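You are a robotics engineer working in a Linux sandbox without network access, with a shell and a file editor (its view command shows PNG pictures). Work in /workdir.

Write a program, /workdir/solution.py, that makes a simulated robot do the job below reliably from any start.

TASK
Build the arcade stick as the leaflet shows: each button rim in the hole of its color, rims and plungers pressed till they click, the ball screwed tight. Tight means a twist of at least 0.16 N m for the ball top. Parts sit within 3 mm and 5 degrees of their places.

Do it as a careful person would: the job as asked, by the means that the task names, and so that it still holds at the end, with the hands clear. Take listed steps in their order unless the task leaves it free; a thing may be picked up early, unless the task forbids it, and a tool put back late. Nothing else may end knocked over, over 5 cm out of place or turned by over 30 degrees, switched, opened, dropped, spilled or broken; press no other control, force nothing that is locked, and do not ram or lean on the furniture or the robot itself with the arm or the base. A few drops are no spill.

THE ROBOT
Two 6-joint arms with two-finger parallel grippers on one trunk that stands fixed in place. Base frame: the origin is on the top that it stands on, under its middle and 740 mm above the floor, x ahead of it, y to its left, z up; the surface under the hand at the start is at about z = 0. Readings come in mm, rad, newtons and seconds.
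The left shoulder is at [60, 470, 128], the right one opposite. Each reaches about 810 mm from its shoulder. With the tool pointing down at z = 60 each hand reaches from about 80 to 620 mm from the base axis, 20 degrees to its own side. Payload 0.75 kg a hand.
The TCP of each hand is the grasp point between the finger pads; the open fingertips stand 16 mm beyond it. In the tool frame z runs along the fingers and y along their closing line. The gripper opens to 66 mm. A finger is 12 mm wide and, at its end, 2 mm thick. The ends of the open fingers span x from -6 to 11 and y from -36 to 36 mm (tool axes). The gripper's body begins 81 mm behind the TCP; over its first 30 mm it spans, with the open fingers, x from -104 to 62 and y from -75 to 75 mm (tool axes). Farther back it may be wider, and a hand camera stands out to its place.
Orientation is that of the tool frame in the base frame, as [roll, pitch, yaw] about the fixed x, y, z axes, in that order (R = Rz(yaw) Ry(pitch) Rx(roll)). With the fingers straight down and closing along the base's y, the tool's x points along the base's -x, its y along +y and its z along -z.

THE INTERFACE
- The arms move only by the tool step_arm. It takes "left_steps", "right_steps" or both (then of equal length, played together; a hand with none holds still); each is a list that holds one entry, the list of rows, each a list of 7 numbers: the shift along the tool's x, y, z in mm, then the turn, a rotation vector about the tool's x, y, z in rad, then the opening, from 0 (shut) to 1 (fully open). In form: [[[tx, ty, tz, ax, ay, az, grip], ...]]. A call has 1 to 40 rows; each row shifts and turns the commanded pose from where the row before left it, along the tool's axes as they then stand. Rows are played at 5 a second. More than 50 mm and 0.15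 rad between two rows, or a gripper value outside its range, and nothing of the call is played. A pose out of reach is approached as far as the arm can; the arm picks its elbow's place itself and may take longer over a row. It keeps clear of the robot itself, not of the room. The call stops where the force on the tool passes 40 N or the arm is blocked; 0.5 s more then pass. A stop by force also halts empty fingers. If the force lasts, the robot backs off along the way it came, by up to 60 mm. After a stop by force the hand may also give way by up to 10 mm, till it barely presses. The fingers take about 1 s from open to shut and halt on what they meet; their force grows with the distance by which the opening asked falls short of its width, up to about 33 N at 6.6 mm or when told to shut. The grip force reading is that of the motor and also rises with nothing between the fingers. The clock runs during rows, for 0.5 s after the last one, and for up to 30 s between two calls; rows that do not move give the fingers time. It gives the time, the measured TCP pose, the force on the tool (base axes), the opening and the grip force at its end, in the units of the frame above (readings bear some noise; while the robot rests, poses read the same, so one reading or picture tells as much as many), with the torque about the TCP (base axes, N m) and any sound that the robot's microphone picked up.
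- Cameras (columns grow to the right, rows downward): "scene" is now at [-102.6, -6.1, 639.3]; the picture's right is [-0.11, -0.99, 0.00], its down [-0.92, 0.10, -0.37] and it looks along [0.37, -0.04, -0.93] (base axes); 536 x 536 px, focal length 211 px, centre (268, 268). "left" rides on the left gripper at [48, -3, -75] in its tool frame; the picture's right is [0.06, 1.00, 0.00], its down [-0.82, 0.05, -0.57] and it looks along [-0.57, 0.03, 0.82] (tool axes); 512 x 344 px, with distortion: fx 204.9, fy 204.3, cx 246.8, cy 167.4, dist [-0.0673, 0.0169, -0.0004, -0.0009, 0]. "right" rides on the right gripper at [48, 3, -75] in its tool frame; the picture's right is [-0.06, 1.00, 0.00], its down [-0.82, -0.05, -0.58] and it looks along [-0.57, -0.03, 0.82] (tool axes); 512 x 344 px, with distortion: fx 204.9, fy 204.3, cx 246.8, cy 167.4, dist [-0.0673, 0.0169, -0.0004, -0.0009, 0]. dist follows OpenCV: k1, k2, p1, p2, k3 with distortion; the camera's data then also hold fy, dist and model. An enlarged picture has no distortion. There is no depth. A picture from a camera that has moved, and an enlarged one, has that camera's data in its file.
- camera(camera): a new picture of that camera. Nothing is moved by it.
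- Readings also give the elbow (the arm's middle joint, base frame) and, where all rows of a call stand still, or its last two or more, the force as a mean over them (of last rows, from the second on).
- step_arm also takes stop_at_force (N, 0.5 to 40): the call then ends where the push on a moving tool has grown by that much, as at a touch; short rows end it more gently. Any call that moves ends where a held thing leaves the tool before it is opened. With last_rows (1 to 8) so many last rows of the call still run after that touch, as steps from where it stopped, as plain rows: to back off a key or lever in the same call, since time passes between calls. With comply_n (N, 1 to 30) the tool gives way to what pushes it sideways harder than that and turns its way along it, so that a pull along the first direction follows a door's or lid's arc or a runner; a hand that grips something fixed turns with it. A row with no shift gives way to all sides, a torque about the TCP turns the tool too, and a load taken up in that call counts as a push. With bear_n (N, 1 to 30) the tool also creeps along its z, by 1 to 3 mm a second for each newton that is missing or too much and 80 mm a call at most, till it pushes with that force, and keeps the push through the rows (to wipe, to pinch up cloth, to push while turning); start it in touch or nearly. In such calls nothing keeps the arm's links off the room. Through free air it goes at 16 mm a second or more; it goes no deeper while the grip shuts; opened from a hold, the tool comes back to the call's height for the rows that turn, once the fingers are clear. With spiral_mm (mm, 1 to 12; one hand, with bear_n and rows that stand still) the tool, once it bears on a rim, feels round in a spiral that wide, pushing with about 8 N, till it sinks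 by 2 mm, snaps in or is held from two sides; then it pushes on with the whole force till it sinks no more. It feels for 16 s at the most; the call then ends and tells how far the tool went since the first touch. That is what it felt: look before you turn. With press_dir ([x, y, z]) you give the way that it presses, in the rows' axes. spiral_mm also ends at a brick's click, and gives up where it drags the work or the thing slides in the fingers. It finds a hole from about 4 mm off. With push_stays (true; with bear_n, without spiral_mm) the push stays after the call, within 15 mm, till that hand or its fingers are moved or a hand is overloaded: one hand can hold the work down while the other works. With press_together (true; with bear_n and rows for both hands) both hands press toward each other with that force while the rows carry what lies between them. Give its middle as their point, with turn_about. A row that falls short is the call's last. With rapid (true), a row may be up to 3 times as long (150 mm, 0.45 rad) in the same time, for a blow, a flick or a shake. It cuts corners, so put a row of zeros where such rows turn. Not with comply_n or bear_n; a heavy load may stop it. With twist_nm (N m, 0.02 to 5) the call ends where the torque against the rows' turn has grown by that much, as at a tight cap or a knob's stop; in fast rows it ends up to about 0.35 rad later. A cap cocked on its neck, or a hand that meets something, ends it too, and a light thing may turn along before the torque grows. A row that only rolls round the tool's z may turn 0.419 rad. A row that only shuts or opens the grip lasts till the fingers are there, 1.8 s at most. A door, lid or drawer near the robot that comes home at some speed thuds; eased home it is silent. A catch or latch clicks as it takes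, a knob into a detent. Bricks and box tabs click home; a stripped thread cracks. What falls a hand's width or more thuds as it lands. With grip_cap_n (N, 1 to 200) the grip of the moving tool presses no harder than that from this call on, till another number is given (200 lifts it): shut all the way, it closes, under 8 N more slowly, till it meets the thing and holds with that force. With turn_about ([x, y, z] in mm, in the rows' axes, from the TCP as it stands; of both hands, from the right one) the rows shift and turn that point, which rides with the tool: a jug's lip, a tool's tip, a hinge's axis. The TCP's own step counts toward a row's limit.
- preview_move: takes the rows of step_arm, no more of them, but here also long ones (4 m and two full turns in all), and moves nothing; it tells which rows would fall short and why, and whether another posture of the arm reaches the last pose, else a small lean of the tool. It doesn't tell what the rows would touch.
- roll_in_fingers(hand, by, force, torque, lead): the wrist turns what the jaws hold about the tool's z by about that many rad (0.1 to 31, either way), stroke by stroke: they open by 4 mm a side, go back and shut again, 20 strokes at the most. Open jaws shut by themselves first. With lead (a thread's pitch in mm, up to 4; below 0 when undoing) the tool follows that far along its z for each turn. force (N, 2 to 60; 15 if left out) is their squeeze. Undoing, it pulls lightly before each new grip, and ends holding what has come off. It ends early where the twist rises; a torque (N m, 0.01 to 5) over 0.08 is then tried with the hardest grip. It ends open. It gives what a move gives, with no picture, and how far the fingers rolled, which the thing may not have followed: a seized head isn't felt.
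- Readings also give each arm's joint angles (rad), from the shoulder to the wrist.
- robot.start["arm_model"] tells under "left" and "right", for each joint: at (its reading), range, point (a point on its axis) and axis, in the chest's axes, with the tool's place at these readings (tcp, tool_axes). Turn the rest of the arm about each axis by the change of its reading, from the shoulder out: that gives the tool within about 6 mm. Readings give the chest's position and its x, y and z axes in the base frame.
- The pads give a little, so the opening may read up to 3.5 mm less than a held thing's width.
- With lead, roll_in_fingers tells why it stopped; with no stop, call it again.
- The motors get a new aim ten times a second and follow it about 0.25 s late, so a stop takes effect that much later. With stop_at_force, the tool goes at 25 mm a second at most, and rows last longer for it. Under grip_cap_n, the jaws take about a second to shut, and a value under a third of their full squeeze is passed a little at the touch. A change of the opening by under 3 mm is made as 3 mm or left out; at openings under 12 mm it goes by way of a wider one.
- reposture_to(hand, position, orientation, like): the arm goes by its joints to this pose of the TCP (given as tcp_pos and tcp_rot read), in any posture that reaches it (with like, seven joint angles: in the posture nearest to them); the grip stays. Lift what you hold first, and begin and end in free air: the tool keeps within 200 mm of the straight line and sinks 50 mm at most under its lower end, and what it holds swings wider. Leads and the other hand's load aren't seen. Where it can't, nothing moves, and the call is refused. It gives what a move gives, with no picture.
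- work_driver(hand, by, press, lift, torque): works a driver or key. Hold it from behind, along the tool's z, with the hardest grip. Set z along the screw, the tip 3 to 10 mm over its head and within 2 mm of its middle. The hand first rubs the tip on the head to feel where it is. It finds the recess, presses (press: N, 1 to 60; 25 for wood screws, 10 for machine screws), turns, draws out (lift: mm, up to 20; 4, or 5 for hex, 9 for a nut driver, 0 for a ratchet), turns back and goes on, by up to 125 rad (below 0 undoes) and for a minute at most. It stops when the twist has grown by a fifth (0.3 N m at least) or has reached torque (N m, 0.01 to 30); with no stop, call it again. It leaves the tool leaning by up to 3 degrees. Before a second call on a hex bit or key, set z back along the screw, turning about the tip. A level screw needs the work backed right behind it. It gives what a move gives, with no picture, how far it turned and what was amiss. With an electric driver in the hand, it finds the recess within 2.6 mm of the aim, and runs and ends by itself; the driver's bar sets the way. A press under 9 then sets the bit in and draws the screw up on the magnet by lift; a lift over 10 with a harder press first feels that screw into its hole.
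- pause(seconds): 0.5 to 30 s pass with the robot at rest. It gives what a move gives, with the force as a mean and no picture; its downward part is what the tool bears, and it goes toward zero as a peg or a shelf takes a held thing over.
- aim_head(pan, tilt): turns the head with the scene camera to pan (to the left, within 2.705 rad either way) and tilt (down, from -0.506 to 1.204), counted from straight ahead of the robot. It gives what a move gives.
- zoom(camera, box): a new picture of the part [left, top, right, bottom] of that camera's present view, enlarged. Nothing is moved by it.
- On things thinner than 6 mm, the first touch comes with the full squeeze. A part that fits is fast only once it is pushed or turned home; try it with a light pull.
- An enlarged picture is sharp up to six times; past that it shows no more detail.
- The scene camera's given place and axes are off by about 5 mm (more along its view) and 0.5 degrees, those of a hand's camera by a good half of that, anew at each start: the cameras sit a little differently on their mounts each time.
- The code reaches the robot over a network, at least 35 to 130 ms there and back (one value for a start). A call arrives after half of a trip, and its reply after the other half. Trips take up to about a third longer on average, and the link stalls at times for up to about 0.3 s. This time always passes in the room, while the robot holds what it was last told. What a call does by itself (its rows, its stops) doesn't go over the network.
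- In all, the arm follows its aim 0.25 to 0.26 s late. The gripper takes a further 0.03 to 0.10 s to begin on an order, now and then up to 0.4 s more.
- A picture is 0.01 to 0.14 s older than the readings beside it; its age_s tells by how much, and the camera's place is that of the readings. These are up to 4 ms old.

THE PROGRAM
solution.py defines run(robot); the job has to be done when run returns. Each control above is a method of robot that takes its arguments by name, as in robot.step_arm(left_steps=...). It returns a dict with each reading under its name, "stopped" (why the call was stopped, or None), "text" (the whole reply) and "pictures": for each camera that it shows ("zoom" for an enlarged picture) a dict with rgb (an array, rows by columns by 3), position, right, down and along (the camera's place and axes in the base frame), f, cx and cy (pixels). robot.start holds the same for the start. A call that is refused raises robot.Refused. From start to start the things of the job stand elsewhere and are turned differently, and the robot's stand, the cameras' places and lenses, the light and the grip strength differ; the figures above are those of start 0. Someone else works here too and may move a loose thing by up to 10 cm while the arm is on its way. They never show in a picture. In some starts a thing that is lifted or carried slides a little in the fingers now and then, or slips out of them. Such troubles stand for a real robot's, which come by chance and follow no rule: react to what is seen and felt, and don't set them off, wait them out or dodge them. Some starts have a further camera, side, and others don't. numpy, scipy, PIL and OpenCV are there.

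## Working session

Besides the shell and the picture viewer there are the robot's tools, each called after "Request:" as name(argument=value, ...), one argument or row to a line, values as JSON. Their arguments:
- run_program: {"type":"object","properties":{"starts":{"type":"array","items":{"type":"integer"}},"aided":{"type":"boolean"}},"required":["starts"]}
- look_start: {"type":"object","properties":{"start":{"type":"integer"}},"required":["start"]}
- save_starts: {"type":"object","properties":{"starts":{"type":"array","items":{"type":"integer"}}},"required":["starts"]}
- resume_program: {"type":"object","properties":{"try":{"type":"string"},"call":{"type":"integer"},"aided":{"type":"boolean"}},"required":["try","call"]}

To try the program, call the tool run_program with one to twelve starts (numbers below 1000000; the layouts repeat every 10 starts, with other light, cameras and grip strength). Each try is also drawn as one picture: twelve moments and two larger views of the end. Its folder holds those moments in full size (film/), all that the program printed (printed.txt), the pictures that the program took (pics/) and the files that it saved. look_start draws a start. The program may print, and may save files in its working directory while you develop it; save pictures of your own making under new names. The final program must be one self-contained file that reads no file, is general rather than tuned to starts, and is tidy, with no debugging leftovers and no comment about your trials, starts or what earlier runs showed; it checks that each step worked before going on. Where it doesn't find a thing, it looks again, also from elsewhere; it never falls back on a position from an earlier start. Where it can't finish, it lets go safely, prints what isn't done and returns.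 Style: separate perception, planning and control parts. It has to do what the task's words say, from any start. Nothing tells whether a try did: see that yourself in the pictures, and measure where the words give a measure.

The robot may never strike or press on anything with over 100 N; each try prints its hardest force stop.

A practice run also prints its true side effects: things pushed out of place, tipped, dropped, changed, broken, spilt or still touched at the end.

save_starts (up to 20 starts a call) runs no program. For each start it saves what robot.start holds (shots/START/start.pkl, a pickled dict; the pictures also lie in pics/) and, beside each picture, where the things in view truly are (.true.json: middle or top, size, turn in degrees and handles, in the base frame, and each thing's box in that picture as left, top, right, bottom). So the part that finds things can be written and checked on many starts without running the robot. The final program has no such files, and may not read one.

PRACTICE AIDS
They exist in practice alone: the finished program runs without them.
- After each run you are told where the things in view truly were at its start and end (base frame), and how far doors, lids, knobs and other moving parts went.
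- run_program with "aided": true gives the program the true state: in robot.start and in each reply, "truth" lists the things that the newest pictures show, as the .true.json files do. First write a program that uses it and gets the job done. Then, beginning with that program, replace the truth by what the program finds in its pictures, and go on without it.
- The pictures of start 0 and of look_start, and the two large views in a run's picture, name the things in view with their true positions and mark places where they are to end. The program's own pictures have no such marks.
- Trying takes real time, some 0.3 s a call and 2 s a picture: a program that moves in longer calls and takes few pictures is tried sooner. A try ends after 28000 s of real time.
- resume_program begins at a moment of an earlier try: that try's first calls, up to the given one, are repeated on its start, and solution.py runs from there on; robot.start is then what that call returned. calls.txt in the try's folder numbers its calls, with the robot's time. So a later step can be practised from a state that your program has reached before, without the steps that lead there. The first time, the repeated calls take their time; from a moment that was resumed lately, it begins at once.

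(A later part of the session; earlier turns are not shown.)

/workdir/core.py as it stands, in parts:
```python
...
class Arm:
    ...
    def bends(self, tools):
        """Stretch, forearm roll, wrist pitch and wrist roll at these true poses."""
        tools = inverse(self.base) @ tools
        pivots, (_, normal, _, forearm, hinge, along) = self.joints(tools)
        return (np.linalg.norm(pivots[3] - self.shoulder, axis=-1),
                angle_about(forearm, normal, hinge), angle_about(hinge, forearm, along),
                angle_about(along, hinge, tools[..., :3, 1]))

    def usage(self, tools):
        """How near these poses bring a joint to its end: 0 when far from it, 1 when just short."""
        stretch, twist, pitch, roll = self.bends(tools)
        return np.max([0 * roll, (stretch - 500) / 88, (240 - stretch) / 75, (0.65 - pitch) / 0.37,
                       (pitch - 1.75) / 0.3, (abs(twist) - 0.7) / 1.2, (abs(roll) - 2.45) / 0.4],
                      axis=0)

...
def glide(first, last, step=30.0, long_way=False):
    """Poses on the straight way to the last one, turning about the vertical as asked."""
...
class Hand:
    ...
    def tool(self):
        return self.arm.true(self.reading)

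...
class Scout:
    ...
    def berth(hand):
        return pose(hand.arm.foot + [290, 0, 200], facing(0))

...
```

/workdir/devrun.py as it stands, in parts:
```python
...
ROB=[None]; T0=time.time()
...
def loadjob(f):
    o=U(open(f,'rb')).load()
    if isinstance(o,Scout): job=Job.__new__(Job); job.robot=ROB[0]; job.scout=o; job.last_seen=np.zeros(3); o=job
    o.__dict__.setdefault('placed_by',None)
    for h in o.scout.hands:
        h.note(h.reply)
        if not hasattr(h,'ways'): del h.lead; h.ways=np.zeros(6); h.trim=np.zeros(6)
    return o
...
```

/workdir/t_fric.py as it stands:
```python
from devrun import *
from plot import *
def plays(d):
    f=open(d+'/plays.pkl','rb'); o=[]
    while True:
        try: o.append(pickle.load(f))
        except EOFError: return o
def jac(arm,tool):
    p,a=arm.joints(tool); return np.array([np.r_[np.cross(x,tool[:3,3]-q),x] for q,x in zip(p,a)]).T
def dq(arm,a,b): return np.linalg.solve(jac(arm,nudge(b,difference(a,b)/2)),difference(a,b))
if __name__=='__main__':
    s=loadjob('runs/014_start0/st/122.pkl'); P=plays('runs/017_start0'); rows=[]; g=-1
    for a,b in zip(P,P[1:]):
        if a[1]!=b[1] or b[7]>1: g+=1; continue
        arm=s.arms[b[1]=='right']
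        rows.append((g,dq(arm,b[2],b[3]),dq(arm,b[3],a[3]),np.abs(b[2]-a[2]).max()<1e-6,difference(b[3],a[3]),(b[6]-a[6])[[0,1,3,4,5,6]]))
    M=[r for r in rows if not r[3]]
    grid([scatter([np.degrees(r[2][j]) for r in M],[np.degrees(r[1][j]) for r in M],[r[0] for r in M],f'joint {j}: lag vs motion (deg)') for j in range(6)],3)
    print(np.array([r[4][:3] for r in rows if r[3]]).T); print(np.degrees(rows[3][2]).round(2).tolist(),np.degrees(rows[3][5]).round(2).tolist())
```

```bash
cd /workdir && cat devrun.py full.py mk.py summ.py ed.py; ls runs; ls runs/028_start101 runs/028_start101/st runs/028_start102/st
```

```text
"""Dev harness: logging, drawing and state saving around core.py"""
import sys, os, pickle, time, traceback
import core
from core import *
from dev import extra
np.set_printoptions(suppress=True,precision=1,linewidth=170)
DEG=np.array([1,1,1,57.3,57.3,57.3])
class R:
    def __init__(s,robot,n=0): s.r=robot; s.n=n; s.start=robot.start; s.Refused=robot.Refused; s.t=0
    def __getattr__(s,name):
        fn=getattr(s.r,name)
        def g(**kw):
            try: r=fn(**kw)
            except s.Refused as e: print('REFUSED',name,e); raise
            s.n+=1; s.t=r.get('time',s.t); x=extra(r) if name!='zoom' else ('heard' in r['text'] and r['text'][-80:])
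            if x and name!='reposture_to' or r.get('stopped'): print(f'  [{s.n}] {name}:',r.get('stopped') or '',x)
            return r
        return g
ROB=[None]; T0=time.time()
def wrapf(obj,name,after):
    fn=getattr(obj,name)
    def g(*a,**k):
        r=fn(*a,**k); after(r,*a,**k); return r
    setattr(obj,name,g)
def draw(view,part,tag,guess=None):
    im=np.ascontiguousarray(view.rgb.astype(np.uint8)[:,:,::-1])
    for p,c in ((guess,(255,0,255)),(part,(0,255,0))):
        if p is not None:
            for u in view.project(apply(p.frame,outline(view,p.kind,p.frame)[0])): cv2.circle(im,(int(u[0]*4-2),int(u[1]*4-2)),4,c,-1,cv2.LINE_AA,2)
    n=f'v{ROB[0].n:04d}_{tag}'.replace(' ','_'); os.makedirs('v',exist_ok=True); cv2.imwrite(f'v/{n}.jpg',im)
    d=dict(view.__dict__); d['steps']={}; d['rgb']=view.rgb.astype(np.uint8)
    pickle.dump((d,[(p.kind.name,p.frame) if p is not None else None for p in (part,guess)]),open(f'v/{n}.pkl','wb'))
def hook():
    def idf(r,view,hull,kinds,level):
        p,sc=r; print(f'  [{ROB[0].n}] identify',kinds[0].color,'->',p and p.kind.name,round(sc,2),p and p.middle,p and p.frame[:3,2]); draw(view,p,'id_'+kinds[0].color)
    wrapf(core,'identify',idf)
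    def cal(r,s,case,sight):
        if len(sight)>=7: e=s.errors; print('  cal',np.round(r,2).tolist(),np.degrees(e[:6]),e[6:9],e[12:15],np.degrees(e[15:]).round(2).tolist())
    wrapf(Arm,'calibrate',cal)
    fp=core.fit_part
    def fit_part(view,part,freedom,reach):
        r=fp(view,part,freedom,reach); who=sys._getframe(1).f_code.co_name
        if who!='identify':
            T=view.camera; print(f'  [{ROB[0].n}] {who} fit',part.kind.name,round(r[1],2),'moved',difference(r[0].frame,part.frame)*DEG,'mid',r[0].middle); draw(view,r[0],who,part)
        return r
    core.fit_part=fit_part
    def fc(r,view,guess,*a,**k):
        if len(a)==0: print(f'  [{ROB[0].n}] case',r[1],'moved',difference(r[0],guess)*DEG)
    wrapf(core,'fit_case',fc)
    def ch(m,s,step): print(f'== [{ROB[0].n}] t={ROB[0].t:.0f}/{time.time()-T0:.0f}',step,'from',m.part.middle,m.part.frame[:3,2],'arm',s.scout.arms.index(m.arm),'final' if m.final else f'via {m.goal.middle} {m.goal.frame[:3,2]}','cost',round(m.cost,1),'pick z',m.pick[:3,2].round(2).tolist(),'place z',m.place[:3,2].round(2).tolist())
    wrapf(Job,'choose',ch)
    wrapf(Job,'see_placed',lambda r,s,h,st:print(f'  [{ROB[0].n}] PLACED',st,round(r[1],1),round(r[2],2)))
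    wrapf(Hand,'roll',lambda r,h,by,*a,**k:print(f'   [{ROB[0].n}] roll',round(by,2),r,h.angles[-1],'twist',round(h.twist,2),h.tool[:3,3]))
    wrapf(Job,'do',lambda r,s,st:save(s,str(st)))
    wrapf(Scout,'survey',lambda r,s:(save(s,'survey'),bmap(s.bench),print('MISSING',[k.name for k in s.bench.missing()])))
    wrapf(Job,'see_held',lambda r,s,h:print('   held',h.held.frame[:3,3],(h.held.frame[:3,2]*57.3),'w',h.width))
    wrapf(Hand,'set_gap',lambda r,h,g,**k:print(f'   [{ROB[0].n}] gap',round(g,1),'->',h.width,h.tool[:3,3]))
    wrapf(Hand,'sink',lambda r,h,g,give,**k:print(f'   [{ROB[0].n}] sink rest',round(r,1)))
    LOG=open('plays.pkl','wb')
    def pl(r,h,aims,**k): pickle.dump((ROB[0].n,h.side,h.command,h.reading,h.adrift,h.force,np.array(h.reply[h.side+'_joint angles']),len(aims),h.held is not None),LOG); LOG.flush()
    wrapf(Hand,'play',pl)
    wrapf(Hand,'rise',lambda r,h,z:print(f'   [{ROB[0].n}] rise',z,h.tool[:3,3]))
    wrapf(Scout,'move',lambda r,s,h,g:print(f' [{ROB[0].n}] t={ROB[0].t:.0f}/{time.time()-T0:.0f} move',h.side,g[:3,3],'off',difference(h.tool,g)*DEG))
    wrapf(Hand,'creep',lambda r,h,g,touching=False:print(f'   [{ROB[0].n}] creep{"T"*int(touching)} z={g[2,3]:.1f}',difference(h.tool,g)*DEG,'trim',np.degrees(h.trim[:3]),'F',h.force))
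class P(pickle.Pickler):
    def persistent_id(s,o):
        if isinstance(o,R): return 'robot'
        if isinstance(o,Kind): return 'K%d'%KINDS.index(o)
        if isinstance(o,Step): return 'S%d'%STEPS.index(o)
class U(pickle.Unpickler):
    def persistent_load(s,i): return ROB[0] if i=='robot' else (KINDS if i[0]=='K' else STEPS)[int(i[1:])]
def save(job,tag):
    os.makedirs('st',exist_ok=True); P(open(f'st/{ROB[0].n}.pkl','wb')).dump(job); print('SAVED',tag,'at call',ROB[0].n)
def loadjob(f):
    o=U(open(f,'rb')).load()
    if isinstance(o,Scout): job=Job.__new__(Job); job.robot=ROB[0]; job.scout=o; job.last_seen=np.zeros(3); o=job
    o.__dict__.setdefault('placed_by',None)
    for h in o.scout.hands:
        h.note(h.reply)
        if not hasattr(h,'ways'): del h.lead; h.ways=np.zeros(6); h.trim=np.zeros(6)
    return o
def loadview(f):
    d,ps=pickle.load(open(f,'rb')); v=View.__new__(View); v.__dict__.update(d); v.rgb=v.rgb.astype(np.float32)
    return v,*[p and Part([k for k in KINDS if k.name==p[0]][0],p[1]) for p in ps]
def begin(robot,n=0):
    sys.stdout=open('out.txt','w',buffering=1); ROB[0]=R(robot,n); hook(); return ROB[0]
def bmap(b,f='map.png'):
    im=np.dstack([b.covered*160,b.bare*160,(b.clutter().map>0)*200]).astype(np.uint8)
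    im[b.room().map>0]//=2; im[b.room().map>0]+=80
    cv2.imwrite(f,im[100:475,50:750][::-1,::-1])
def full(robot):
    r=begin(robot,0)
    try: core.run(r)
    except Exception: traceback.print_exc(file=sys.stdout)
    print('END',r.n,r.t,time.time()-T0)
import sys; sys.path.insert(0,'/workdir')
import devrun
def run(robot): devrun.full(robot)
import sys
# mk.py state steps
open('/workdir/solution.py','w').write(f'''import sys; sys.path.insert(0,'/workdir')
from devrun import *
STATE='{sys.argv[1]}'; WHICH={sys.argv[2]}
def run(robot):
    r=begin(robot,int(STATE.split('/')[-1][:-4]))
    try:
        job=loadjob('/workdir/'+STATE)
        for k in WHICH:
            job.do(STEPS[k])
    except Exception: traceback.print_exc(file=sys.stdout)
''')
import sys,re
for d in sys.argv[1:]:
    L=open(f'/workdir/runs/{d}/out.txt').read().split('\n')
    print('=====',d)
    done=0
    for l in L:
        if l.endswith(': done'): done+=1; continue
        if l.startswith('== '):
            if 'via' in l: print(l[:200])
            continue
        if l.startswith(('SAVED',' [','   [','   held','  cal')) or re.match(r'\s+\[\d+\] (identify|case|see_|PLACED)',l) or 'heard: snap' in l and 'stopped' not in l or 'torque grew' in l or not l: continue
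        print(f'({done})',l[:200])
    print('done',done)
def sub(f,a,b,n=1):
    f='/workdir/src/'+f if '/' not in f else f
    s=open(f).read(); assert a in s,(f,a); assert n==0 or s.count(a)==1,(f,a,s.count(a)); open(f,'w').write(s.replace(a,b))
def between(f,a,b,new):
    f='/workdir/src/'+f if '/' not in f else f
    s=open(f).read(); i=s.index(a); j=len(s) if b is None else s.index(b,i+1); open(f,'w').write(s[:i]+new+s[j:])
002_start1
003_start0
004_start3
004_start5
005_start0
006_start0
007_start15
007_start2
007_start4
008_start4
009_start0
009_start2
009_start4
010_start0
011_start0
012_start20
012_start21
012_start22
012_start23
012_start24
012_start25
012_start27
012_start28
012_start29
012_start6
014_start0
014_start1
014_start3
014_start6
015_start0
016_start0
017_start0
018_start0
019_start0
020_start0
021_start0
022_start6
023_start6
024_start6
025_start6
026_start6
027_start0
028_start101
028_start102
runs/028_start101:
calls.txt
film
film.png
map.png
out.txt
pics
plays.pkl
printed.txt
solution.py
st
v

runs/028_start101/st:
131.pkl
176.pkl
221.pkl
262.pkl
305.pkl
349.pkl
390.pkl
431.pkl
472.pkl
513.pkl
556.pkl
597.pkl
636.pkl
679.pkl
722.pkl
790.pkl
838.pkl
873.pkl

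runs/028_start102/st:
135.pkl
201.pkl
```

```bash
cd /workdir && nproc && free -g && python3 summ.py 028_start101 028_start102 | cut -c1-220 | head -80; grep PLACED runs/028_start10*/out.txt
```

```text
2
               total        used        free      shared  buff/cache   available
Mem:               3           0           3           0           0           3
Swap:              0           0           0
===== 028_start101
(0)   [1] camera:  taken
(0)   [56] camera:  taken
(0) MISSING []
(14)   [766] step_arm: stopped in row 1 (right hand): the force on the tool passed its limit at 46 N (the readings are from after the stop); the commanded pose is now the measured one stopped in row 1 (rig
(14) white plunger in the orange rim: the white plunger did not click
(17) sleeve on the shaft: the right hand did not get to its goal
(17) sleeve on the shaft: the right hand did not get to its goal
(17) sleeve on the shaft: the right hand did not get to its goal
(17) sleeve on the shaft: the right hand did not get to its goal
(17) sleeve on the shaft: the right hand did not get to its goal
(17) sleeve on the shaft: the right hand did not get to its goal
(17) sleeve on the shaft: the right hand did not get to its goal
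(17) sleeve on the shaft: the right hand did not get to its goal
(17) sleeve on the shaft: the right hand did not get to its goal
(17) sleeve on the shaft: the right hand did not get to its goal
(17) sleeve on the shaft: the right hand did not get to its goal
(17) sleeve on the shaft: the right hand did not get to its goal
(17) Stopped: too many tries.  Not done:
(17)   sleeve on the shaft
(17)   ball on the shaft
(17) END 993 1229.0 1418.1839113235474
done 17
===== 028_start102
(0)   [1] camera:  taken
(0)   [9] camera:  taken
(0)   [60] camera:  taken
(0) MISSING []
== [135] t=220/238 teal rim in its hole from [420.1 144.4  11.5] [0. 0. 1.] arm 0 via [110. 120.  12.] [0. 0. 1.] cost 15.4 pick z [-0.0, -0.13, -0.99] place z [-0.07, -0.11, -0.99]
(1) pink rim in its hole: the left hand did not get to its goal
(1) pink rim in its hole: the left hand did not get to its goal
(1) pink rim in its hole: the left hand did not get to its goal
(1) pink rim in its hole: the left hand did not get to its goal
(1) pink rim in its hole: the left hand did not get to its goal
(1) pink rim in its hole: the left hand did not get to its goal
(1) pink rim in its hole: the left hand did not get to its goal
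(1) pink rim in its hole: the left hand did not get to its goal
(1) pink rim in its hole: the left hand did not get to its goal
(1) pink rim in its hole: the left hand did not get to its goal
(1) pink rim in its hole: the left hand did not get to its goal
(1) pink rim in its hole: the left hand did not get to its goal
(1) Stopped: too many tries.  Not done:
(1)   pink rim in its hole
(1)   green rim in its hole
(1)   yellow rim in its hole
(1)   red rim in its hole
(1)   purple rim in its hole
(1)   orange rim in its hole
(1)   blue rim in its hole
(1)   black plunger in the teal rim
(1)   black plunger in the pink rim
(1)   white plunger in the green rim
(1)   white plunger in the yellow rim
(1)   white plunger in the red rim
(1)   white plunger in the purple rim
(1)   white plunger in the orange rim
(1)   white plunger in the blue rim
(1)   dust cover on the shaft
(1)   sleeve on the shaft
(1)   ball on the shaft
(1) END 353 442.5 470.94383478164673
done 1
runs/028_start101/out.txt:  [165] PLACED teal rim in its hole 1.1 0.83
runs/028_start101/out.txt:  [209] PLACED pink rim in its hole 1.4 0.8
runs/028_start101/out.txt:  [253] PLACED green rim in its hole 1.6 0.84
runs/028_start101/out.txt:  [294] PLACED yellow rim in its hole 1.7 0.78
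runs/028_start101/out.txt:  [339] PLACED red rim in its hole 1.4 0.75
runs/028_start101/out.txt:  [382] PLACED purple rim in its hole 1.5 0.77
runs/028_start101/out.txt:  [423] PLACED orange rim in its hole 2.1 0.89
runs/028_start101/out.txt:  [463] PLACED blue rim in its hole 1.6 0.83
runs/028_start101/out.txt:  [505] PLACED black plunger in the teal rim 9.1 0.72
runs/028_start101/out.txt:  [546] PLACED black plunger in the pink rim 8.5 0.71
runs/028_start101/out.txt:  [586] PLACED white plunger in the green rim 9.9 0.72
runs/028_start101/out.txt:  [628] PLACED white plunger in the yellow rim 2.6 0.9
runs/028_start101/out.txt:  [667] PLACED white plunger in the red rim 1.4 0.54
runs/028_start101/out.txt:  [711] PLACED white plunger in the purple rim 15.0 0.83
runs/028_start101/out.txt:  [753] PLACED white plunger in the orange rim 1.2 0.53
runs/028_start101/out.txt:  [779] PLACED white plunger in the orange rim 1.1 0.58
runs/028_start101/out.txt:  [824] PLACED white plunger in the blue rim 1.2 1.0
runs/028_start101/out.txt:  [873] PLACED dust cover on the shaft -0.1 1.0
runs/028_start102/out.txt:  [191] PLACED teal rim in its hole 1.5 0.69
```

```bash
cd /workdir && sed -n '/SAVED dust cover/,$p' runs/028_start101/out.txt | head -30; grep -n "move" runs/028_start101/out.txt | tail -8; cat runs/028_start101/printed.txt | tail -20
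```

```text
SAVED dust cover on the shaft at call 873
dust cover on the shaft: done
== [873] t=1111/1319 sleeve on the shaft from [ 133.  -158.    14.9] [0. 0. 1.] arm 0 final cost 4.2 pick z [0.07, -0.25, -0.97] place z [0.18, -0.18, -0.97]
sleeve on the shaft: the right hand did not get to its goal
   [876] gap 42.6 -> 42.5 [355.4 447.3 197.2]
   [878] rise 0.0 [355.3 447.3 197. ]
   [881] gap 58.1 -> 58.3 [338.5  75.1 125.1]
   [883] rise 24.665070256125716 [337.4  74.1 147.3]
== [883] t=1121/1327 sleeve on the shaft from [ 133.  -158.    14.9] [0. 0. 1.] arm 0 final cost 4.2 pick z [0.07, -0.25, -0.97] place z [0.18, -0.18, -0.97]
sleeve on the shaft: the right hand did not get to its goal
   [886] gap 42.6 -> 42.5 [355.1 446.9 196.1]
   [888] rise 0.0 [354.9 446.9 195.9]
   [891] gap 70.3 -> 65.9 [336.3  74.5 147.2]
   [893] rise 3.843539456799107 [335.4  73.4 145.3]
== [893] t=1131/1336 sleeve on the shaft from [ 133.  -158.    14.9] [0. 0. 1.] arm 0 final cost 4.2 pick z [0.07, -0.25, -0.97] place z [0.18, -0.18, -0.97]
sleeve on the shaft: the right hand did not get to its goal
   [896] gap 42.6 -> 42.5 [355.1 446.6 195.2]
   [898] rise 0.0 [355.  446.6 195.1]
   [901] gap 77.9 -> 65.9 [335.4  73.7 146.5]
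   [903] rise 3.519178307881077 [334.7  73.1 146.3]
== [903] t=1141/1344 sleeve on the shaft from [ 133.  -158.    14.9] [0. 0. 1.] arm 0 final cost 4.2 pick z [0.07, -0.25, -0.97] place z [0.18, -0.18, -0.97]
sleeve on the shaft: the right hand did not get to its goal
   [906] gap 42.6 -> 42.5 [354.6 445.5 194.9]
   [908] rise 0.0 [354.5 445.5 194.7]
   [911] gap 77.9 -> 65.9 [334.6  73.6 147.5]
   [913] rise 2.304322236642463 [333.7  73.4 151. ]
== [913] t=1151/1353 sleeve on the shaft from [ 133.  -158.    14.9] [0. 0. 1.] arm 0 final cost 4.2 pick z [0.07, -0.25, -0.97] place z [0.18, -0.18, -0.97]
sleeve on the shaft: the right hand did not get to its goal
   [916] gap 42.6 -> 42.5 [354.  444.6 194.6]
   [918] rise 0.0 [353.9 444.6 194.5]
902: [839] t=1069/1250 move right [ 388.4 -185.2   78. ] off [-0.  -1.2 -0.9 -0.1 -0.1  0.1]
911: [850] t=1092/1284 move right [336.1  66.9 150. ] off [-0.5  0.3  0.4  0.1 -0.1 -0.1]
913:  [852] see_held fit dust cover 0.98 moved [ 0.2  0.  -0.2 -1.1  1.1  0. ] mid [342.5  74.3 124.5]
915:  [853] case 49 moved [ 0.3 -0.5 -0.2 -0.1 -0.1  0. ]
918:  [856] see_held fit dust cover 0.96 moved [ 0.4  0.2 -0.1  0.2 -0.1  0. ] mid [346.1  79.5 101.9]
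920:  [857] case 68 moved [-0.1 -0.1 -0.1 -0.4 -0.5  0.1]
937:  [873] case 72 moved [ 0.3  0.   0.3 -0.2 -0.1 -0. ]
938:  [873] see_placed fit dust cover 1.0 moved [-0.4 -0.  -1.6  0.   0.   0. ] mid [346.4  81.   53.8]
```

```bash
cd /workdir && cat > t_route.py <<'EOF'
import devrun
from devrun import *
class Fake: 
    start=None; Refused=Exception
ROB[0]=Fake()
job=loadjob('runs/028_start101/st/873.pkl')
s=job.scout; h=s.hands[1]
print(h.tool.round(2).tolist(), h.arm.bends(h.tool), h.arm.usage(h.tool), h.angles)
g=s.berth(h)
for lw in (False,True):
    r=np.array(glide(h.tool,g,long_way=lw))
    print(np.round(h.arm.usage(r),2).tolist())
    print(np.round(np.array(h.arm.bends(r)),2).tolist())
EOF
python3 t_route.py; sed -n 905,938p runs/028_start101/out.txt
```

```text
[[0.62, 0.73, 0.28, 338.15], [0.67, -0.68, 0.3, 74.57], [0.41, -0.0, -0.91, 121.07], [0.0, 0.0, 0.0, 1.0]] (np.float64(570.8824358287379), np.float64(-0.16062026756571657), np.float64(1.145172174400218), np.float64(-2.7324946701243866)) 0.8054822253265673 [1.173, 0.726, 0.0, 0.871, -0.155, 1.122, -2.679]
[1.11, 1.54, 1.48, 1.03, 0.59, 0.17, 0.0, 0.0, 0.0, 0.0, 0.0, 0.0, 0.0, 0.0, 0.0, 0.0, 0.0, 0.0, 0.0, 0.0, -0.0]
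[[550.55, 532.39, 516.3, 502.11, 489.64, 478.68, 468.99, 460.35, 452.53, 445.35, 438.64, 432.28, 426.21, 420.41, 414.92, 409.83, 405.28, 401.48, 398.67, 397.11, 397.09], [-0.09, -0.03, 0.04, 0.1, 0.15, 0.18, 0.21, 0.22, 0.22, 0.22, 0.2, 0.19, 0.16, 0.14, 0.11, 0.08, 0.06, 0.03, 0.02, 0.0, 0.0], [1.08, 1.04, 1.03, 1.04, 1.06, 1.1, 1.14, 1.18, 1.23, 1.27, 1.32, 1.35, 1.39, 1.41, 1.44, 1.45, 1.46, 1.47, 1.47, 1.46, 1.46], [-2.89, -3.07, 3.04, 2.86, 2.69, 2.52, 2.35, 2.19, 2.04, 1.88, 1.73, 1.58, 1.42, 1.26, 1.1, 0.93, 0.76, 0.58, 0.39, 0.2, -0.0]]
[0.72, 0.64, 0.57, 0.51, 0.45, 0.39, 0.33, 0.27, 0.21, 0.15, 0.09, 0.03, -0.0, -0.0, -0.0, -0.0, -0.0, -0.0, -0.0, -0.0, -0.0, -0.0, -0.0, -0.0, -0.0, -0.0, -0.0, -0.0, -0.0, -0.0, -0.0, -0.0, -0.0, -0.0, -0.0]
[[563.42, 556.66, 550.47, 544.72, 539.3, 534.09, 529.0, 523.94, 518.83, 513.62, 508.27, 502.74, 497.03, 491.12, 485.03, 478.78, 472.41, 465.95, 459.45, 452.97, 446.57, 440.31, 434.26, 428.47, 423.02, 417.96, 413.35, 409.23, 405.66, 402.66, 400.27, 398.5, 397.38, 396.91, 397.09], [-0.2, -0.24, -0.26, -0.29, -0.3, -0.31, -0.31, -0.31, -0.31, -0.3, -0.29, -0.28, -0.26, -0.25, -0.23, -0.21, -0.2, -0.18, -0.16, -0.14, -0.12, -0.11, -0.09, -0.08, -0.06, -0.05, -0.04, -0.03, -0.02, -0.02, -0.01, -0.01, -0.0, 0.0, 0.0], [1.15, 1.17, 1.19, 1.21, 1.24, 1.27, 1.3, 1.33, 1.35, 1.38, 1.4, 1.42, 1.44, 1.45, 1.46, 1.47, 1.48, 1.49, 1.49, 1.49, 1.49, 1.49, 1.49, 1.49, 1.49, 1.49, 1.48, 1.48, 1.48, 1.47, 1.47, 1.47, 1.46, 1.46, 1.46], [-2.61, -2.49, -2.37, -2.26, -2.15, -2.05, -1.95, -1.85, -1.76, -1.67, -1.58, -1.49, -1.41, -1.33, -1.25, -1.17, -1.1, -1.02, -0.95, -0.88, -0.81, -0.75, -0.68, -0.62, -0.56, -0.5, -0.44, -0.39, -0.33, -0.28, -0.22, -0.17, -0.11, -0.06, -0.0]]
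   [842] creep z=52.4 [-1.7 -1.6 -1.8  0.1  0.6  0.7] trim [ 0.1  0.1 -0.3] F [-1.4 -1.3  4.4]
   [843] creep z=40.4 [-0.5 -0.4 -0.4  0.2  0.5  0.8] trim [ 0.1  0.  -0.3] F [-0.6  0.5  5.5]
   [844] creep z=32.4 [1.1 0.3 1.  0.7 0.1 0.9] trim [ 0.2  0.1 -0.3] F [0.8 1.4 5.1]
   [845] creep z=26.4 [ 0.6 -0.3 -1.   0.5  0.3  1.1] trim [ 0.2  0.  -0.4] F [0.5 0.1 4.8]
   [847] gap 0 -> 35.3 [ 394.3 -181.2   25.4]
   [848] rise 52.0 [ 393.2 -182.5   75.6]
 [850] t=1092/1284 move right [336.1  66.9 150. ] off [-0.5  0.3  0.4  0.1 -0.1 -0.1]
   [851] creep z=136.0 [-0.5 -0.   0.1 -0.1  0.2 -0.1] trim [-0.  -0.   0.1] F [0.4 2.9 5.8]
  [852] see_held fit dust cover 0.98 moved [ 0.2  0.  -0.2 -1.1  1.1  0. ] mid [342.5  74.3 124.5]
   held [ 2.8  0.2 15.5] [ 23.8  -0.  -52.1] w 35.3
  [853] case 49 moved [ 0.3 -0.5 -0.2 -0.1 -0.1  0. ]
   [854] creep z=122.8 [-0.2 -1.2 -5.7 -0.6  0.9  0.8] trim [ 0.  -0.1 -0.3] F [1.7 7.  4.8]
   [855] creep z=114.8 [-0.2 -0.9 -1.6 -0.5  0.6  1.2] trim [ 0.  -0.2 -0.3] F [2.3 6.9 5.3]
  [856] see_held fit dust cover 0.96 moved [ 0.4  0.2 -0.1  0.2 -0.1  0. ] mid [346.1  79.5 101.9]
   held [ 3.1  0.3 15.7] [ 23.6  -0.  -52.2] w 35.3
  [857] case 68 moved [-0.1 -0.1 -0.1 -0.4 -0.5  0.1]
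   [858] creep z=111.2 [0.1 0.  0.5 0.4 0.9 2.1] trim [ 0.1 -0.2 -0.3] F [1.8 5.6 5.3]
   [859] creep z=108.7 [ 0.3 -0.1  1.   0.3  0.5  2.5] trim [ 0.  -0.2 -0.2] F [1.8 6.3 5.9]
   [860] creep z=107.3 [ 0.3 -0.1 -0.1  0.4  0.7  2.2] trim [ 0.1 -0.2 -0.2] F [0.9 1.9 4.2]
   [861] creep z=104.7 [ 0.4 -0.8 -1.6  0.2  0.5  2.4] trim [ 0.  -0.1 -0.5] F [2.3 6.5 4.4]
   [862] creep z=100.6 [ 0.6 -1.  -1.3  0.4  0.6  2. ] trim [ 0.1 -0.  -0.9] F [2.2 7.  3.7]
   [862] sink rest -0.9
   [863] creep z=93.5 [-0.7  0.   2.7  0.5  0.9  2.6] trim [ 0.1  0.1 -0.9] F [-3.9 -9.2  0.4]
   [864] creepT z=90.3 [ 0.7 -0.3  1.6  0.5  0.5  2.1] trim [ 0.1  0.2 -0.7] F [-0.4 -0.6  3.6]
   [865] creepT z=86.1 [1.  0.1 0.8 0.4 0.6 2.2] trim [ 0.1  0.2 -0.5] F [0.8 2.6 5. ]
   [866] creepT z=81.2 [0.8 0.1 0.4 0.4 0.6 2.3] trim [ 0.1  0.2 -0.4] F [1.4 3.4 4.5]
   [867] creepT z=75.8 [ 0.7 -0.3  0.1  0.4  0.6  2.3] trim [ 0.1  0.2 -0.4] F [1.3 2.2 6.5]
   [868] creepT z=70.1 [ 0.8  0.  -0.7  0.4  0.6  2.3] trim [ 0.1  0.1 -0.5] F [1.5 3.2 6.4]
   [869] creepT z=68.2 [0.9 0.  0.2 0.4 0.6 2.3] trim [ 0.1  0.1 -0.4] F [1.  2.7 5.5]
   [869] sink rest 0.2
   [871] gap 45.8 -> 46.1 [339.   74.9  68.4]
   [872] rise 52.0 [338.1  74.6 121.1]
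  [873] case 72 moved [ 0.3  0.   0.3 -0.2 -0.1 -0. ]
  [873] see_placed fit dust cover 1.0 moved [-0.4 -0.  -1.6  0.   0.   0. ] mid [346.4  81.   53.8]
```

```bash
cd /workdir && awk '/SAVED white plunger in the red/,/SAVED white plunger in the orange/' runs/028_start101/out.txt | cut -c1-200
```

```text
SAVED white plunger in the red rim at call 679
white plunger in the red rim: done
== [679] t=879/1017 white plunger in the purple rim from [ 270.6 -453.    14. ] [0. 0. 1.] arm 1 final cost 0.9 pick z [-0.26, 0.0, -0.97] place z [-0.13, 0.22, -0.97]
 [680] t=884/1021 move right [ 271.4 -453.5   82.7] off [ 0.7  2.6 -1.3 -0.3  0.2 -0. ]
   [681] creep z=70.7 [ 1.2  1.3  0.4  0.  -0.3 -0.1] trim [-0.1  0.   0.1] F [-0.2  0.9  6.2]
  [682] identify white -> white plunger 0.98 [ 269.4 -452.3   11.9] [0. 0. 1.]
   [683] creep z=54.6 [ 0.   0.1  0.9  0.  -0.3 -0.2] trim [-0.1  0.2  0.1] F [0.8 1.  6.8]
   [684] creep z=42.6 [ 0.1 -0.1  0.5 -0.1  0.3 -0.1] trim [-0.2  0.1  0.2] F [ 0.2 -0.2  6.1]
   [685] creep z=34.6 [ 0.2 -0.1  0.2 -0.1  0.3 -0.1] trim [-0.2 -0.   0.3] F [0.3 1.2 6.1]
   [686] creep z=28.6 [-0.4 -0.1  0.4  0.1 -0.1 -0.1] trim [-0.1  0.1  0.2] F [0.3 0.6 6.2]
   [688] gap 0 -> 22.3 [ 276.2 -452.7   29. ]
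   [689] rise 52.0 [ 276.3 -453.    80.4]
 [690] t=900/1037 move right [185.3   9.2 129.7] off [-0.4  1.8 -0.3  0.1 -0.3  0.1]
   [691] creep z=115.7 [-0.7  0.6 -1.2 -0.4 -0.6 -0.3] trim [-0.1 -0.2  0.2] F [0.9 1.1 5.7]
  [692] see_held fit white plunger 1.0 moved [-0.   0.5 -0.4  0.3  0.2  0. ] mid [181.9  17.7  97. ]
   held [-0.3  0.3 29.4] [ 14.3   0.  -55.5] w 22.3
  [693] case 111 moved [-0.4  0.5 -0.5 -0.3  0.1 -0.1]
   [694] creep z=104.2 [ 0.2 -1.2 -2.6 -0.5 -0.3 -0.7] trim [-0.1 -0.3  0.1] F [-1.1 -6.1  2.8]
   [695] creep z=96.2 [-1.4  1.3  0.7  0.   0.2 -0.7] trim [-0.1 -0.4  0.3] F [0.2 3.3 4.8]
  [696] see_held fit white plunger 0.98 moved [ 0.2 -0.2 -1.2  0.   0.  -0. ] mid [181.6  22.   78.1]
   held [-0.9  0.3 30.5] [ 14.3   0.  -55.5] w 22.3
  [697] case 111 moved [-0.   0.1  0.  -0.3 -0.1 -0. ]
   [698] creep z=93.7 [ 1.5 -0.3 -0.4  0.2 -0.6 -0.2] trim [-0.1 -0.3  0.1] F [ 0.3 -0.8  4.6]
   [699] creep z=91.2 [ 0.7 -0.5 -0.7 -0.1 -0.4 -0.3] trim [-0.1 -0.3  0.1] F [-0.8 -3.8  3.1]
   [700] creep z=88.0 [ 0.5  0.2  0.2 -0.1 -0.4 -0.3] trim [-0.2 -0.4  0.2] F [ 0.6 -0.9  4.2]
   [701] creep z=85.7 [ 0.4  0.5  1.1 -0.  -0.3 -0.3] trim [-0.2 -0.4  0.4] F [-0.3 -0.8  4.8]
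   [702] creep z=84.3 [-0.1 -0.5 -0.3 -0.2 -0.3 -0.3] trim [-0.2 -0.4  0.3] F [1.4 3.  5.4]
   [703] creep z=82.7 [-0.  -0.1  0.  -0.1 -0.2 -0.3] trim [-0.2 -0.4  0.3] F [0.9 1.6 4.7]
   [703] sink rest 0.0
   [704] creep z=80.2 [-0.1  0.2  1.1  0.  -0.3 -0.5] trim [-0.2 -0.3  0.3] F [1.4 0.8 6. ]
   [705] creep z=80.2 [-0.3  0.2 -0.2 -0.1 -0.2 -0.6] trim [-0.2 -0.3  0.4] F [ 0.3 -2.   3.9]
   [705] sink rest -0.2
   [707] gap 31.9 -> 32.4 [186.   16.6  81.6]
   [708] rise 52.0 [186.9  17.4 133.5]
 [709] t=916/1056 move right [183.9  13.8 120.5] off [ 0.8 -0.7  0.9 -0.4 -0.1  0.1]
   [710] creep z=108.5 [ 1.3  0.3 -0.2 -0.2 -0.1  0. ] trim [ 0.  -0.1  0.2] F [1.2 2.1 5. ]
  [711] case 80 moved [-0.  -0.1  0.3 -0.4 -0.2 -0. ]
  [711] see_placed fit white plunger 0.83 moved [-0.1 -0.2 12.3  0.   0.   0. ] mid [182.9  21.7  71. ]
  [711] PLACED white plunger in the purple rim 15.0 0.83
   [712] creep z=96.4 [ 1.2  0.2 -0.1 -0.2 -0.1 -0. ] trim [ 0.  -0.2  0.4] F [0.5 2.2 4.8]
   [713] creep z=90.4 [ 0.2 -0.4 -0.8  0.1  0.1  0.4] trim [ 0.  -0.2  0.2] F [0.1 1.7 5.7]
   [714] creep z=86.4 [-0.8 -0.8 -1.9 -0.3  0.4  0.4] trim [ 0.  -0.3  0.2] F [-1.5 -5.3  3.8]
   [715] creep z=80.5 [-0.   1.1  4.1  0.3  0.2  0.4] trim [ 0.  -0.2  0.5] F [-0.6  2.   9.2]
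   [716] creepT z=80.6 [0.3 1.6 3.2 0.6 0.1 0.4] trim [ 0.  -0.   0.9] F [ 1.9  6.1 16.8]
   [717] creepT z=79.8 [0.4 1.6 4.  0.7 0.1 0.4] trim [0.  0.2 1.3] F [ 1.7  3.9 19. ]
   [718] creepT z=79.8 [ 0.4  1.5  3.9  1.2 -0.1  0.4] trim [0.  0.5 1.6] F [ 0.2  3.3 20.8]
   [719] creepT z=79.7 [ 0.4  1.4  4.   1.6 -0.3  0.4] trim [0.  0.8 1.8] F [ 0.4  2.1 24.5]
  [720] step_arm:  heard: snap
   [720] creepT z=79.6 [ 0.2  0.9  3.2  1.7 -0.3 -0. ] trim [0.  1.1 2.1] F [ 0.4  0.2 26.5]
   [720] sink rest 8.4
   [722] rise 40 [185.5  19.4 123.5]
SAVED white plunger in the purple rim at call 722
white plunger in the purple rim: done
== [722] t=929/1075 white plunger in the orange rim from [ 478.3 -209.9   12.3] [0. 0. 1.] arm 1 final cost 2.8 pick z [0.0, 0.38, -0.92] place z [0.0, 0.38, -0.92]
 [723] t=935/1080 move right [ 473.  -214.1   83.6] off [-0.6  0.2 -1.2 -0.5  0.  -0.3]
   [724] creep z=71.6 [ 0.1 -1.4 -0.1 -0.3 -0.1 -0.1] trim [ 0.   0.1 -0.1] F [1.6 1.5 5.4]
  [725] identify white -> white plunger 0.94 [ 478.9 -212.1   11.2] [0. 0. 1.]
   [726] creep z=56.4 [ 0.3  0.3  0.4 -0.2 -0.1 -0.1] trim [-0.   0.1  0. ] F [0.6 1.6 5.5]
   [727] creep z=44.4 [-0.3 -0.2 -0.5 -0.2 -0.1 -0.1] trim [-0.1  0.1 -0.1] F [1.8 0.5 4.3]
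   [728] creep z=36.4 [-0.8 -0.5 -1.1 -0.2  0.  -0. ] trim [-0.1  0.1 -0.2] F [2.1 1.6 5.3]
   [729] creep z=30.4 [-0.2 -0.1 -0.8  0.  -0.1  0.1] trim [-0.1  0.1 -0.2] F [0.1 0.7 5.1]
   [731] gap 0 -> 22.0 [ 478.8 -214.3   29.6]
   [732] rise 52.0 [ 478.6 -215.    80.8]
 [733] t=950/1094 move right [225.3  34.  132.2] off [-0.   0.8 -2.3 -0.3  0.2  0.1]
   [734] creep z=118.2 [-1.   0.3 -0.8 -0.4  0.   0. ] trim [-0.1 -0.1  0.2] F [1.1 1.8 5.4]
  [735] see_held fit white plunger 0.99 moved [ 0.5  0.3 -0.9  0.6  0.  -0. ] mid [225.3  38.2  98.1]
   held [ 9.3 -0.5 29. ] [-21.2  -0.  -53.3] w 22.0
  [736] case 205 moved [ 0.3 -0.1 -0.5  0.3  0.2  0.1]
   [737] creep z=106.1 [-0.  -0.3 -1.1 -0.3 -0.3 -0.9] trim [-0.1 -0.2  0.2] F [1.6 1.6 5.4]
   [738] creep z=98.1 [ 0.5  0.6 -0.4 -0.3 -0.3 -1. ] trim [-0.1 -0.4  0.5] F [0.6 2.4 4.2]
  [739] see_held fit white plunger 1.0 moved [ 0.1 -0.2  0.  -0.2  0.  -0. ] mid [227.9  39.9  78.4]
   held [ 9.5 -0.6 28.9] [-21.3  -0.  -53.2] w 22.0
  [740] case 210 moved [ 0.1 -0.1 -0.5  0.2  0.2 -0.1]
   [741] creep z=94.0 [ 0.6  0.1 -0.7  0.  -0.3 -1.1] trim [-0.1 -0.4  0.5] F [1.8 2.8 5. ]
   [742] creep z=91.5 [-0.8  0.2  0.1  0.1 -0.2 -0.8] trim [-0.1 -0.4  0.4] F [0.  1.3 4.9]
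   [743] creep z=89.2 [-0.   0.3  0.7  0.  -0.3 -1. ] trim [-0.1 -0.3  0.4] F [0.1 1.3 4.8]
   [744] creep z=87.4 [ 0.3 -0.7 -0.2  0.  -0.3 -1.1] trim [-0.1 -0.2  0.2] F [1.7 1.2 4.6]
   [745] creep z=84.7 [-0.3 -0.3 -0.5 -0.  -0.4 -0.9] trim [-0.2 -0.2  0.1] F [-0.7 -3.   3.1]
   [746] creep z=83.0 [-0.4 -0.6 -0.8 -0.4 -0.1 -1.3] trim [-0.1 -0.3  0.2] F [ -3.2 -10.1   1. ]
   [746] sink rest -0.8
   [747] creep z=80.5 [-0.3  0.4  0.4  0.  -0.2 -1. ] trim [-0.1 -0.3  0.2] F [0.7 2.5 5.7]
   [747] sink rest 0.4
   [749] gap 31.9 -> 32.0 [226.6  38.   81.3]
   [750] rise 52.0 [227.6  38.5 132.9]
 [751] t=966/1115 move right [226.1  37.5 122.8] off [-0.   0.3  0.  -0.5 -0.1 -0.3]
   [752] creep z=110.8 [-0.3  0.4 -1.2 -0.3 -0.1 -0.4] trim [-0.1 -0.1  0.2] F [0.6 1.9 5.4]
  [753] case 203 moved [ 0.   0.2 -0.6  0.2  0.2  0. ]
  [753] see_placed fit white plunger 0.53 moved [ 0.1 -0.  -1.5  0.   0.   0. ] mid [227.6  40.7  56.8]
  [753] PLACED white plunger in the orange rim 1.2 0.53
   [754] creep z=98.5 [-0.6  0.1 -0.1 -0.1  0.1  0.2] trim [-0.1 -0.2  0.2] F [0.1 1.7 5.2]
   [755] creep z=92.5 [ 0.8  0.3 -0.6 -0.1 -0.   0. ] trim [-0.1 -0.3  0.4] F [0.7 1.1 5.8]
   [756] creep z=88.5 [ 0.8 -0.3 -1.  -0.3 -0.  -0. ] trim [-0.1 -0.4  0.5] F [-0.3 -0.6  4.6]
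   [757] creep z=83.5 [ 0.7 -0.3  2.8  0.1  0.1 -0.1] trim [-0.  -0.3  0.6] F [ 1.3  3.3 11.1]
   [758] creepT z=82.3 [ 0.9  0.3  3.8  0.3 -0.1  0.3] trim [-0.  -0.   0.9] F [ 1.4  2.3 15.1]
   [759] creepT z=82.1 [ 0.9  0.5  3.9  0.7 -0.2  0.3] trim [-0.   0.2  1.2] F [ 1.5  1.4 16.9]
   [760] creepT z=81.9 [ 0.9  0.6  4.   1.2 -0.4  0.2] trim [-0.   0.6  1.4] F [ 1.   0.1 19.9]
   [761] creepT z=81.9 [ 1.1  0.6  4.   1.9 -0.3  0.2] trim [0.  0.9 1.6] F [ 0.8 -0.2 22.3]
   [762] creepT z=81.8 [ 1.4  1.1  3.9  2.8 -0.1 -0. ] trim [0.1 1.3 1.9] F [ 0.6 -1.5 25. ]
   [763] creepT z=81.7 [ 1.4  1.2  4.   2.3 -0.3 -0.1] trim [0.1 1.7 1.9] F [ -7.2 -20.5  18.1]
   [764] creepT z=81.8 [ 1.3  1.4  3.7  2.9 -0.5  0. ] trim [0.1 2.  2.1] F [ 0.9 -4.6 34.1]
   [765] creepT z=81.5 [ 1.2  1.5  4.   2.6 -0.7  0. ] trim [0.2 2.5 2.1] F [ -5.2 -20.6  22.2]
  [766] step_arm: stopped in row 1 (right hand): the force on the tool passed its limit at 46 N (the readings are from after the stop); the commanded pose is now the measured one stopped in row 1 (rig
   [766] creepT z=81.5 [ 1.9  1.8  5.1  3.  -0.8 -0.2] trim [0. 0. 0.] F [-0.6 -0.8  1.1]
   [766] sink rest 10.1
   [767] rise 40 [230.5  44.4 137.2]
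white plunger in the orange rim: the white plunger did not click
   [770] gap 39.7 -> 39.6 [355.6 448.5 197.5]
   [772] rise 0.0 [356.  448.4 197.2]
   [774] gap 12.0 -> 11.9 [229.3  45.3 141.2]
   [775] rise 8.788958060140573 [229.6  45.3 159.7]
 [777] t=991/1147 move right [226.1  37.7 122.8] off [-1.4 -0.7 -0.7 -0.1  0.2 -0. ]
   [778] creep z=110.8 [-1.4 -0.1 -0.3 -0.2  0.1 -0.1] trim [-0.1 -0.   0.1] F [1.1 1.7 5.5]
  [779] case 202 moved [ 0.1 -0.  -0.7  0.2  0.2 -0. ]
  [779] see_placed fit white plunger 0.58 moved [-0.1  0.2 -1.7  0.   0.   0. ] mid [227.5  40.9  56.6]
  [779] PLACED white plunger in the orange rim 1.1 0.58
   [780] creep z=98.4 [-0.4 -0.2 -1.  -0.3 -0.  -0.5] trim [-0.  -0.1  0.2] F [2.  1.1 5.6]
   [781] creep z=92.4 [ 0.5  0.1 -0.5 -0.1 -0.5 -0.6] trim [-0.1 -0.2  0.1] F [0.9 1.6 4.5]
   [782] creep z=88.4 [-0.2 -0.2 -1.8 -0.1 -0.2 -1. ] trim [-0.1 -0.2 -0. ] F [-0.4 -5.3  4. ]
   [783] creep z=82.6 [ 0.2  0.5  4.   0.3 -0.2 -1.1] trim [-0.1 -0.   0.1] F [1.3 1.7 9.9]
   [784] creepT z=82.5 [ 0.3  0.7  3.6  0.5 -0.3 -0.8] trim [-0.1  0.2  0.4] F [-1.6 -5.9 10.8]
   [785] creepT z=82.1 [ 0.5  0.9  4.4  0.6 -0.3 -0.9] trim [-0.1  0.5  0.7] F [-0.2 -1.4 12.8]
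   [786] creepT z=82.5 [ 0.6  1.3  3.7  0.9 -0.4 -0.8] trim [-0.   0.8  1. ] F [-0.7 -1.3 18.3]
   [787] creepT z=82.2 [ 0.6  1.4  3.9  1.1 -0.5 -0.6] trim [-0.   1.1  1.3] F [ 1.6 -2.2 22.7]
  [788] step_arm:  heard: snap
   [788] creepT z=82.1 [ 0.6  1.7  3.2  1.5 -0.7 -0.5] trim [-0.   1.3  1.5] F [ 0.8 -2.  25.3]
   [788] sink rest 8.9
   [790] rise 40 [228.   43.5 124.6]
SAVED white plunger in the orange rim at call 790
```

```bash
cd /workdir && head -c 600 runs/028_start101/calls.txt; echo; cat t_j.py; cat t_fric3.py; ls runs/0{05,06,10,11}*; cat dev.py
```

```text
1 0.1 s camera
2 1.1 s reposture_to
3 4.6 s step_arm
4 5.5 s reposture_to
5 10.1 s step_arm
6 11.2 s step_arm
7 11.3 s zoom
8 15.0 s step_arm
9 16.1 s step_arm
10 16.2 s zoom
11 19.3 s step_arm
12 20.4 s step_arm
13 20.5 s zoom
14 23.4 s step_arm
15 24.5 s step_arm
16 24.6 s zoom
17 27.9 s step_arm
18 29.0 s step_arm
19 29.1 s zoom
20 31.6 s step_arm
21 32.7 s step_arm
22 32.8 s zoom
23 39.0 s step_arm
24 40.1 s step_arm
25 40.2 s zoom
26 43.1 s step_arm
27 44.1 s step_arm
28 44.3 s zoom
29 53.4 s step_arm
30 62.3 s step_arm
31 63.4 s step_arm
32 63.5 s zoom
33 65.6 s step_arm
34 66.7 s step_a
import sys; from devrun import *
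ROB[0]=None
class D: pass
job=loadjob(sys.argv[2]); arms={h.side:h.arm for h in job.scout.hands}
L=[];f=open(sys.argv[1]+'/plays.pkl','rb')
while True:
    try:L.append(pickle.load(f))
    except EOFError:break
a,b=int(sys.argv[3]),int(sys.argv[4]); last={}
np.set_printoptions(precision=2,floatmode='fixed',sign=' ')
for n,side,cmd,rd,adrift,F,q,rows,held in L:
    arm=arms[side]
    if side in last and a<=n<=b:
        c0,r0=last[side]
        print(n,side[0],'rows',rows,'z %.1f'%arm.true(rd)[2,3],'dcmd',np.degrees(arm.joint_motion(c0,cmd))[:5],'dq',np.degrees(arm.joint_motion(r0,rd))[:5],'lag',np.degrees(arm.joint_motion(rd,cmd))[:5],'Fz',F[2])
    last[side]=(cmd,rd)
from t_fric import *
s=loadjob('runs/014_start0/st/122.pkl').scout
np.set_printoptions(precision=2)
def rows(d):
    P=plays(d); o=[]
    for a,b in zip(P,P[1:]):
        if a[1]!=b[1]: continue
        arm=s.arms[b[1]=='right']; reach=np.linalg.norm((arm.joints(b[3])[0][3]-arm.shoulder)[:2])
        o.append(dict(n=b[0],lag=np.degrees(dq(arm,b[2],b[3])),mv=np.degrees(dq(arm,b[3],a[3])),cmd=np.degrees(dq(arm,b[2],a[2])),reach=reach,rows=b[7],F=b[5],side=b[1],q=np.degrees(b[6]),held=b[8]))
    return o
if __name__=='__main__':
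    for r in rows('runs/020_start0')[9:]+[r for r in rows('runs/019_start0') if 363<r['n']<384]: print(r['n'],r['rows'],round(r['reach']),'cmd',r['cmd'][:3],'mv',r['mv'][:3],'lag',r['lag'],'q',r['q'][[1,3]])
    M=[r for r in rows('runs/019_start0') if r['F'][2]<7 and np.abs(r['mv']).max()<8]
    grid([scatter([r['mv'][j] for r in M],[r['lag'][j] for r in M],[r['reach']//100 for r in M],f'joint {j}: lag vs motion (deg)') for j in range(6)],3)
runs/005_start0:
calls.txt
film
film.png
log.pkl
pics
printed.txt
solution.py

runs/006_start0:
calls.txt
film
film.png
log.pkl
pics
printed.txt
solution.py

runs/010_start0:
calls.txt
d01_blue.pkl
d01_blue.png
d02_blue_held.pkl
d02_blue_held.png
d03_blue_held2.pkl
d03_blue_held2.png
d04_seated.pkl
d04_seated.png
d05_white.pkl
d05_white.png
d06_white_held.pkl
d06_white_held.png
d07_white_held2.pkl
d07_white_held2.png
d08_loose.pkl
d08_loose.png
d09_pressed.pkl
d09_pressed.png
film
film.png
left_fing.png
log.pkl
out.txt
pics
printed.txt
right_fing.png
solution.py
state.pkl
state2.pkl

runs/011_start0:
calls.txt
film
film.png
log.pkl
out.txt
pics
printed.txt
solution.py
views.pkl
import numpy as np, cv2, os, sys, time, pickle
from scipy.spatial.transform import Rotation as Rot
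np.set_printoptions(suppress=True,precision=2,linewidth=170)
class Log:
    def __init__(s,robot):
        s.r=robot; s.n=0; s.start=robot.start; s.last=dict(robot.start); s.f=open('log.pkl','wb'); s.Refused=robot.Refused
        s.dump('start',{},robot.start)
    def dump(s,name,kw,r):
        d={k:v for k,v in r.items() if k!='pictures'}
        d['pictures']={c:{k:v for k,v in p.items() if k!='rgb'} for c,p in r.get('pictures',{}).items()}
        pickle.dump(dict(n=s.n,name=name,kw=kw,r=d,state={k:v for k,v in s.last.items() if k not in('pictures','arm_model','text','truth')},wall=time.time()),s.f); s.f.flush()
    def __getattr__(s,name):
        fn=getattr(s.r,name)
        def g(**kw):
            r=fn(**kw); s.n+=1
            s.last.update({k:v for k,v in r.items() if k!='pictures'})
            s.dump(name,kw,r); return r
        return g
def load(d):
    out=[]
    with open(d+'/log.pkl','rb') as f:
        while True:
            try: out.append(pickle.load(f))
            except EOFError: return out
def down(yaw=0,lean=0,roll=0):
    # yaw: azimuth of camera look direction; lean>0: fingers point along the look direction
    return Rot.from_euler('z',yaw).as_matrix()@Rot.from_euler('y',-lean).as_matrix()@Rot.from_euler('x',roll).as_matrix()@np.diag([-1.,1,-1])
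class Arm:
    def __init__(s,r,side):
        s.r=r; s.side=side; s.p,s.R=s.read(); s.g=s.r.last[side+'_gripper_width']/66
        s.g=min(1,s.g)
    def read(s):
        l=s.r.last
        return np.array(l[s.side+'_tcp_pos'],float),Rot.from_euler('xyz',l[s.side+'_tcp_rot']).as_matrix()
    def rows(s,p,R,step=30,turn=0.12,n=None):
        p=np.array(p,float); w=Rot.from_matrix(s.R.T@R).as_rotvec()
        if n is None: n=int(max(1,np.ceil(np.linalg.norm(p-s.p)/step),np.ceil(np.linalg.norm(w)/turn)))
        rows=[]; Rc=s.R
        for i in range(n):
            rows.append([*map(float,Rc.T@(p-s.p)/n),*map(float,w/n),float(s.g)]); Rc=Rc@Rot.from_rotvec(w/n).as_matrix()
        s.p=p; s.R=R; return rows
    def go(s,p,R=None,step=30,turn=0.12,still=0,n=None,**kw):
        rows=s.rows(p,s.R if R is None else R,step,turn,n)+[[0,0,0,0,0,0,float(s.g)]]*still
        r=s.r.step_arm(**{s.side+'_steps':[rows]},**kw)
        q,Q=s.read()
        print(s.r.n,s.side,'cmd',s.p,'err',q-s.p,np.degrees(Rot.from_matrix(Q@s.R.T).as_rotvec()),'F',r[s.side+'_ft_force'],'w',r[s.side+'_gripper_width'],r['stopped'] or '',extra(r))
        return r
    def grip(s,g,n=1,**kw):
        s.g=g
        return s.go(s.p,n=n,**kw)
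def extra(r):
    return ' | '.join(l for l in r['text'].split('\n') if not l.startswith(('time','left_','right_','chest','head pan','left joints allow','right joints allow','truth','stops so far')))[:600]
def proj(p,P):
    d=np.array(P,float)-p['position']
    return np.array([p['cx']+p['f']*d@p['right']/(d@p['along']),p['cy']+p['f']*d@p['down']/(d@p['along'])])
```

```bash
cd /workdir && grep -h -A1 "heard: snap" runs/0{2,1}*/out.txt | grep creep | awk '{print $NF, $(NF-1), $(NF-2)}' | tr '\n' ';' | cut -c1-2500; for d in runs/02[0-8]*; do echo $d $(grep -A1 "heard: snap" $d/out.txt 2>/dev/null| grep creep | sed 's/.*F \[//; s/\]//' | awk '{print $3}'); done
```

```text
23.7] 1.5 0.4;30.3] 3.3 1.1;19.9] 4. [-1.7;31.5] 6.8 [-0.1;27.4] -1.2 2.1;23.3] 1.4 1.5;] 22. -1.2;27.7] 0. [-2.3;18.6] 3.6 [-0.5;26.4] -4.2 [-2.5;29.2] -1. [-3.4;14.3] 0.1 0.6;26.7] -1.4 [-0.9;26.5] 0.2 0.4;25.3] -2. 0.8;21.8] 0.2 2.8;28.8] -2.8 [-2.2;22.5 w 27.9];24.4 w 28.8];23.9] -0.7 [-2.8;36.8] -6.4 [-3.4;28.8] 0.3 1.2;19.3] -8.2 [-7.1;27.7] 2.1 0.2;
runs/020_start0
runs/021_start0
runs/022_start6
runs/023_start6
runs/024_start6
runs/025_start6
runs/026_start6
runs/027_start0
runs/028_start101 23.7 30.3 19.9 31.5 27.4 23.3 22. 27.7 18.6 26.4 29.2 14.3 26.7 26.5 25.3 21.8
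runs/028_start102 28.8
```

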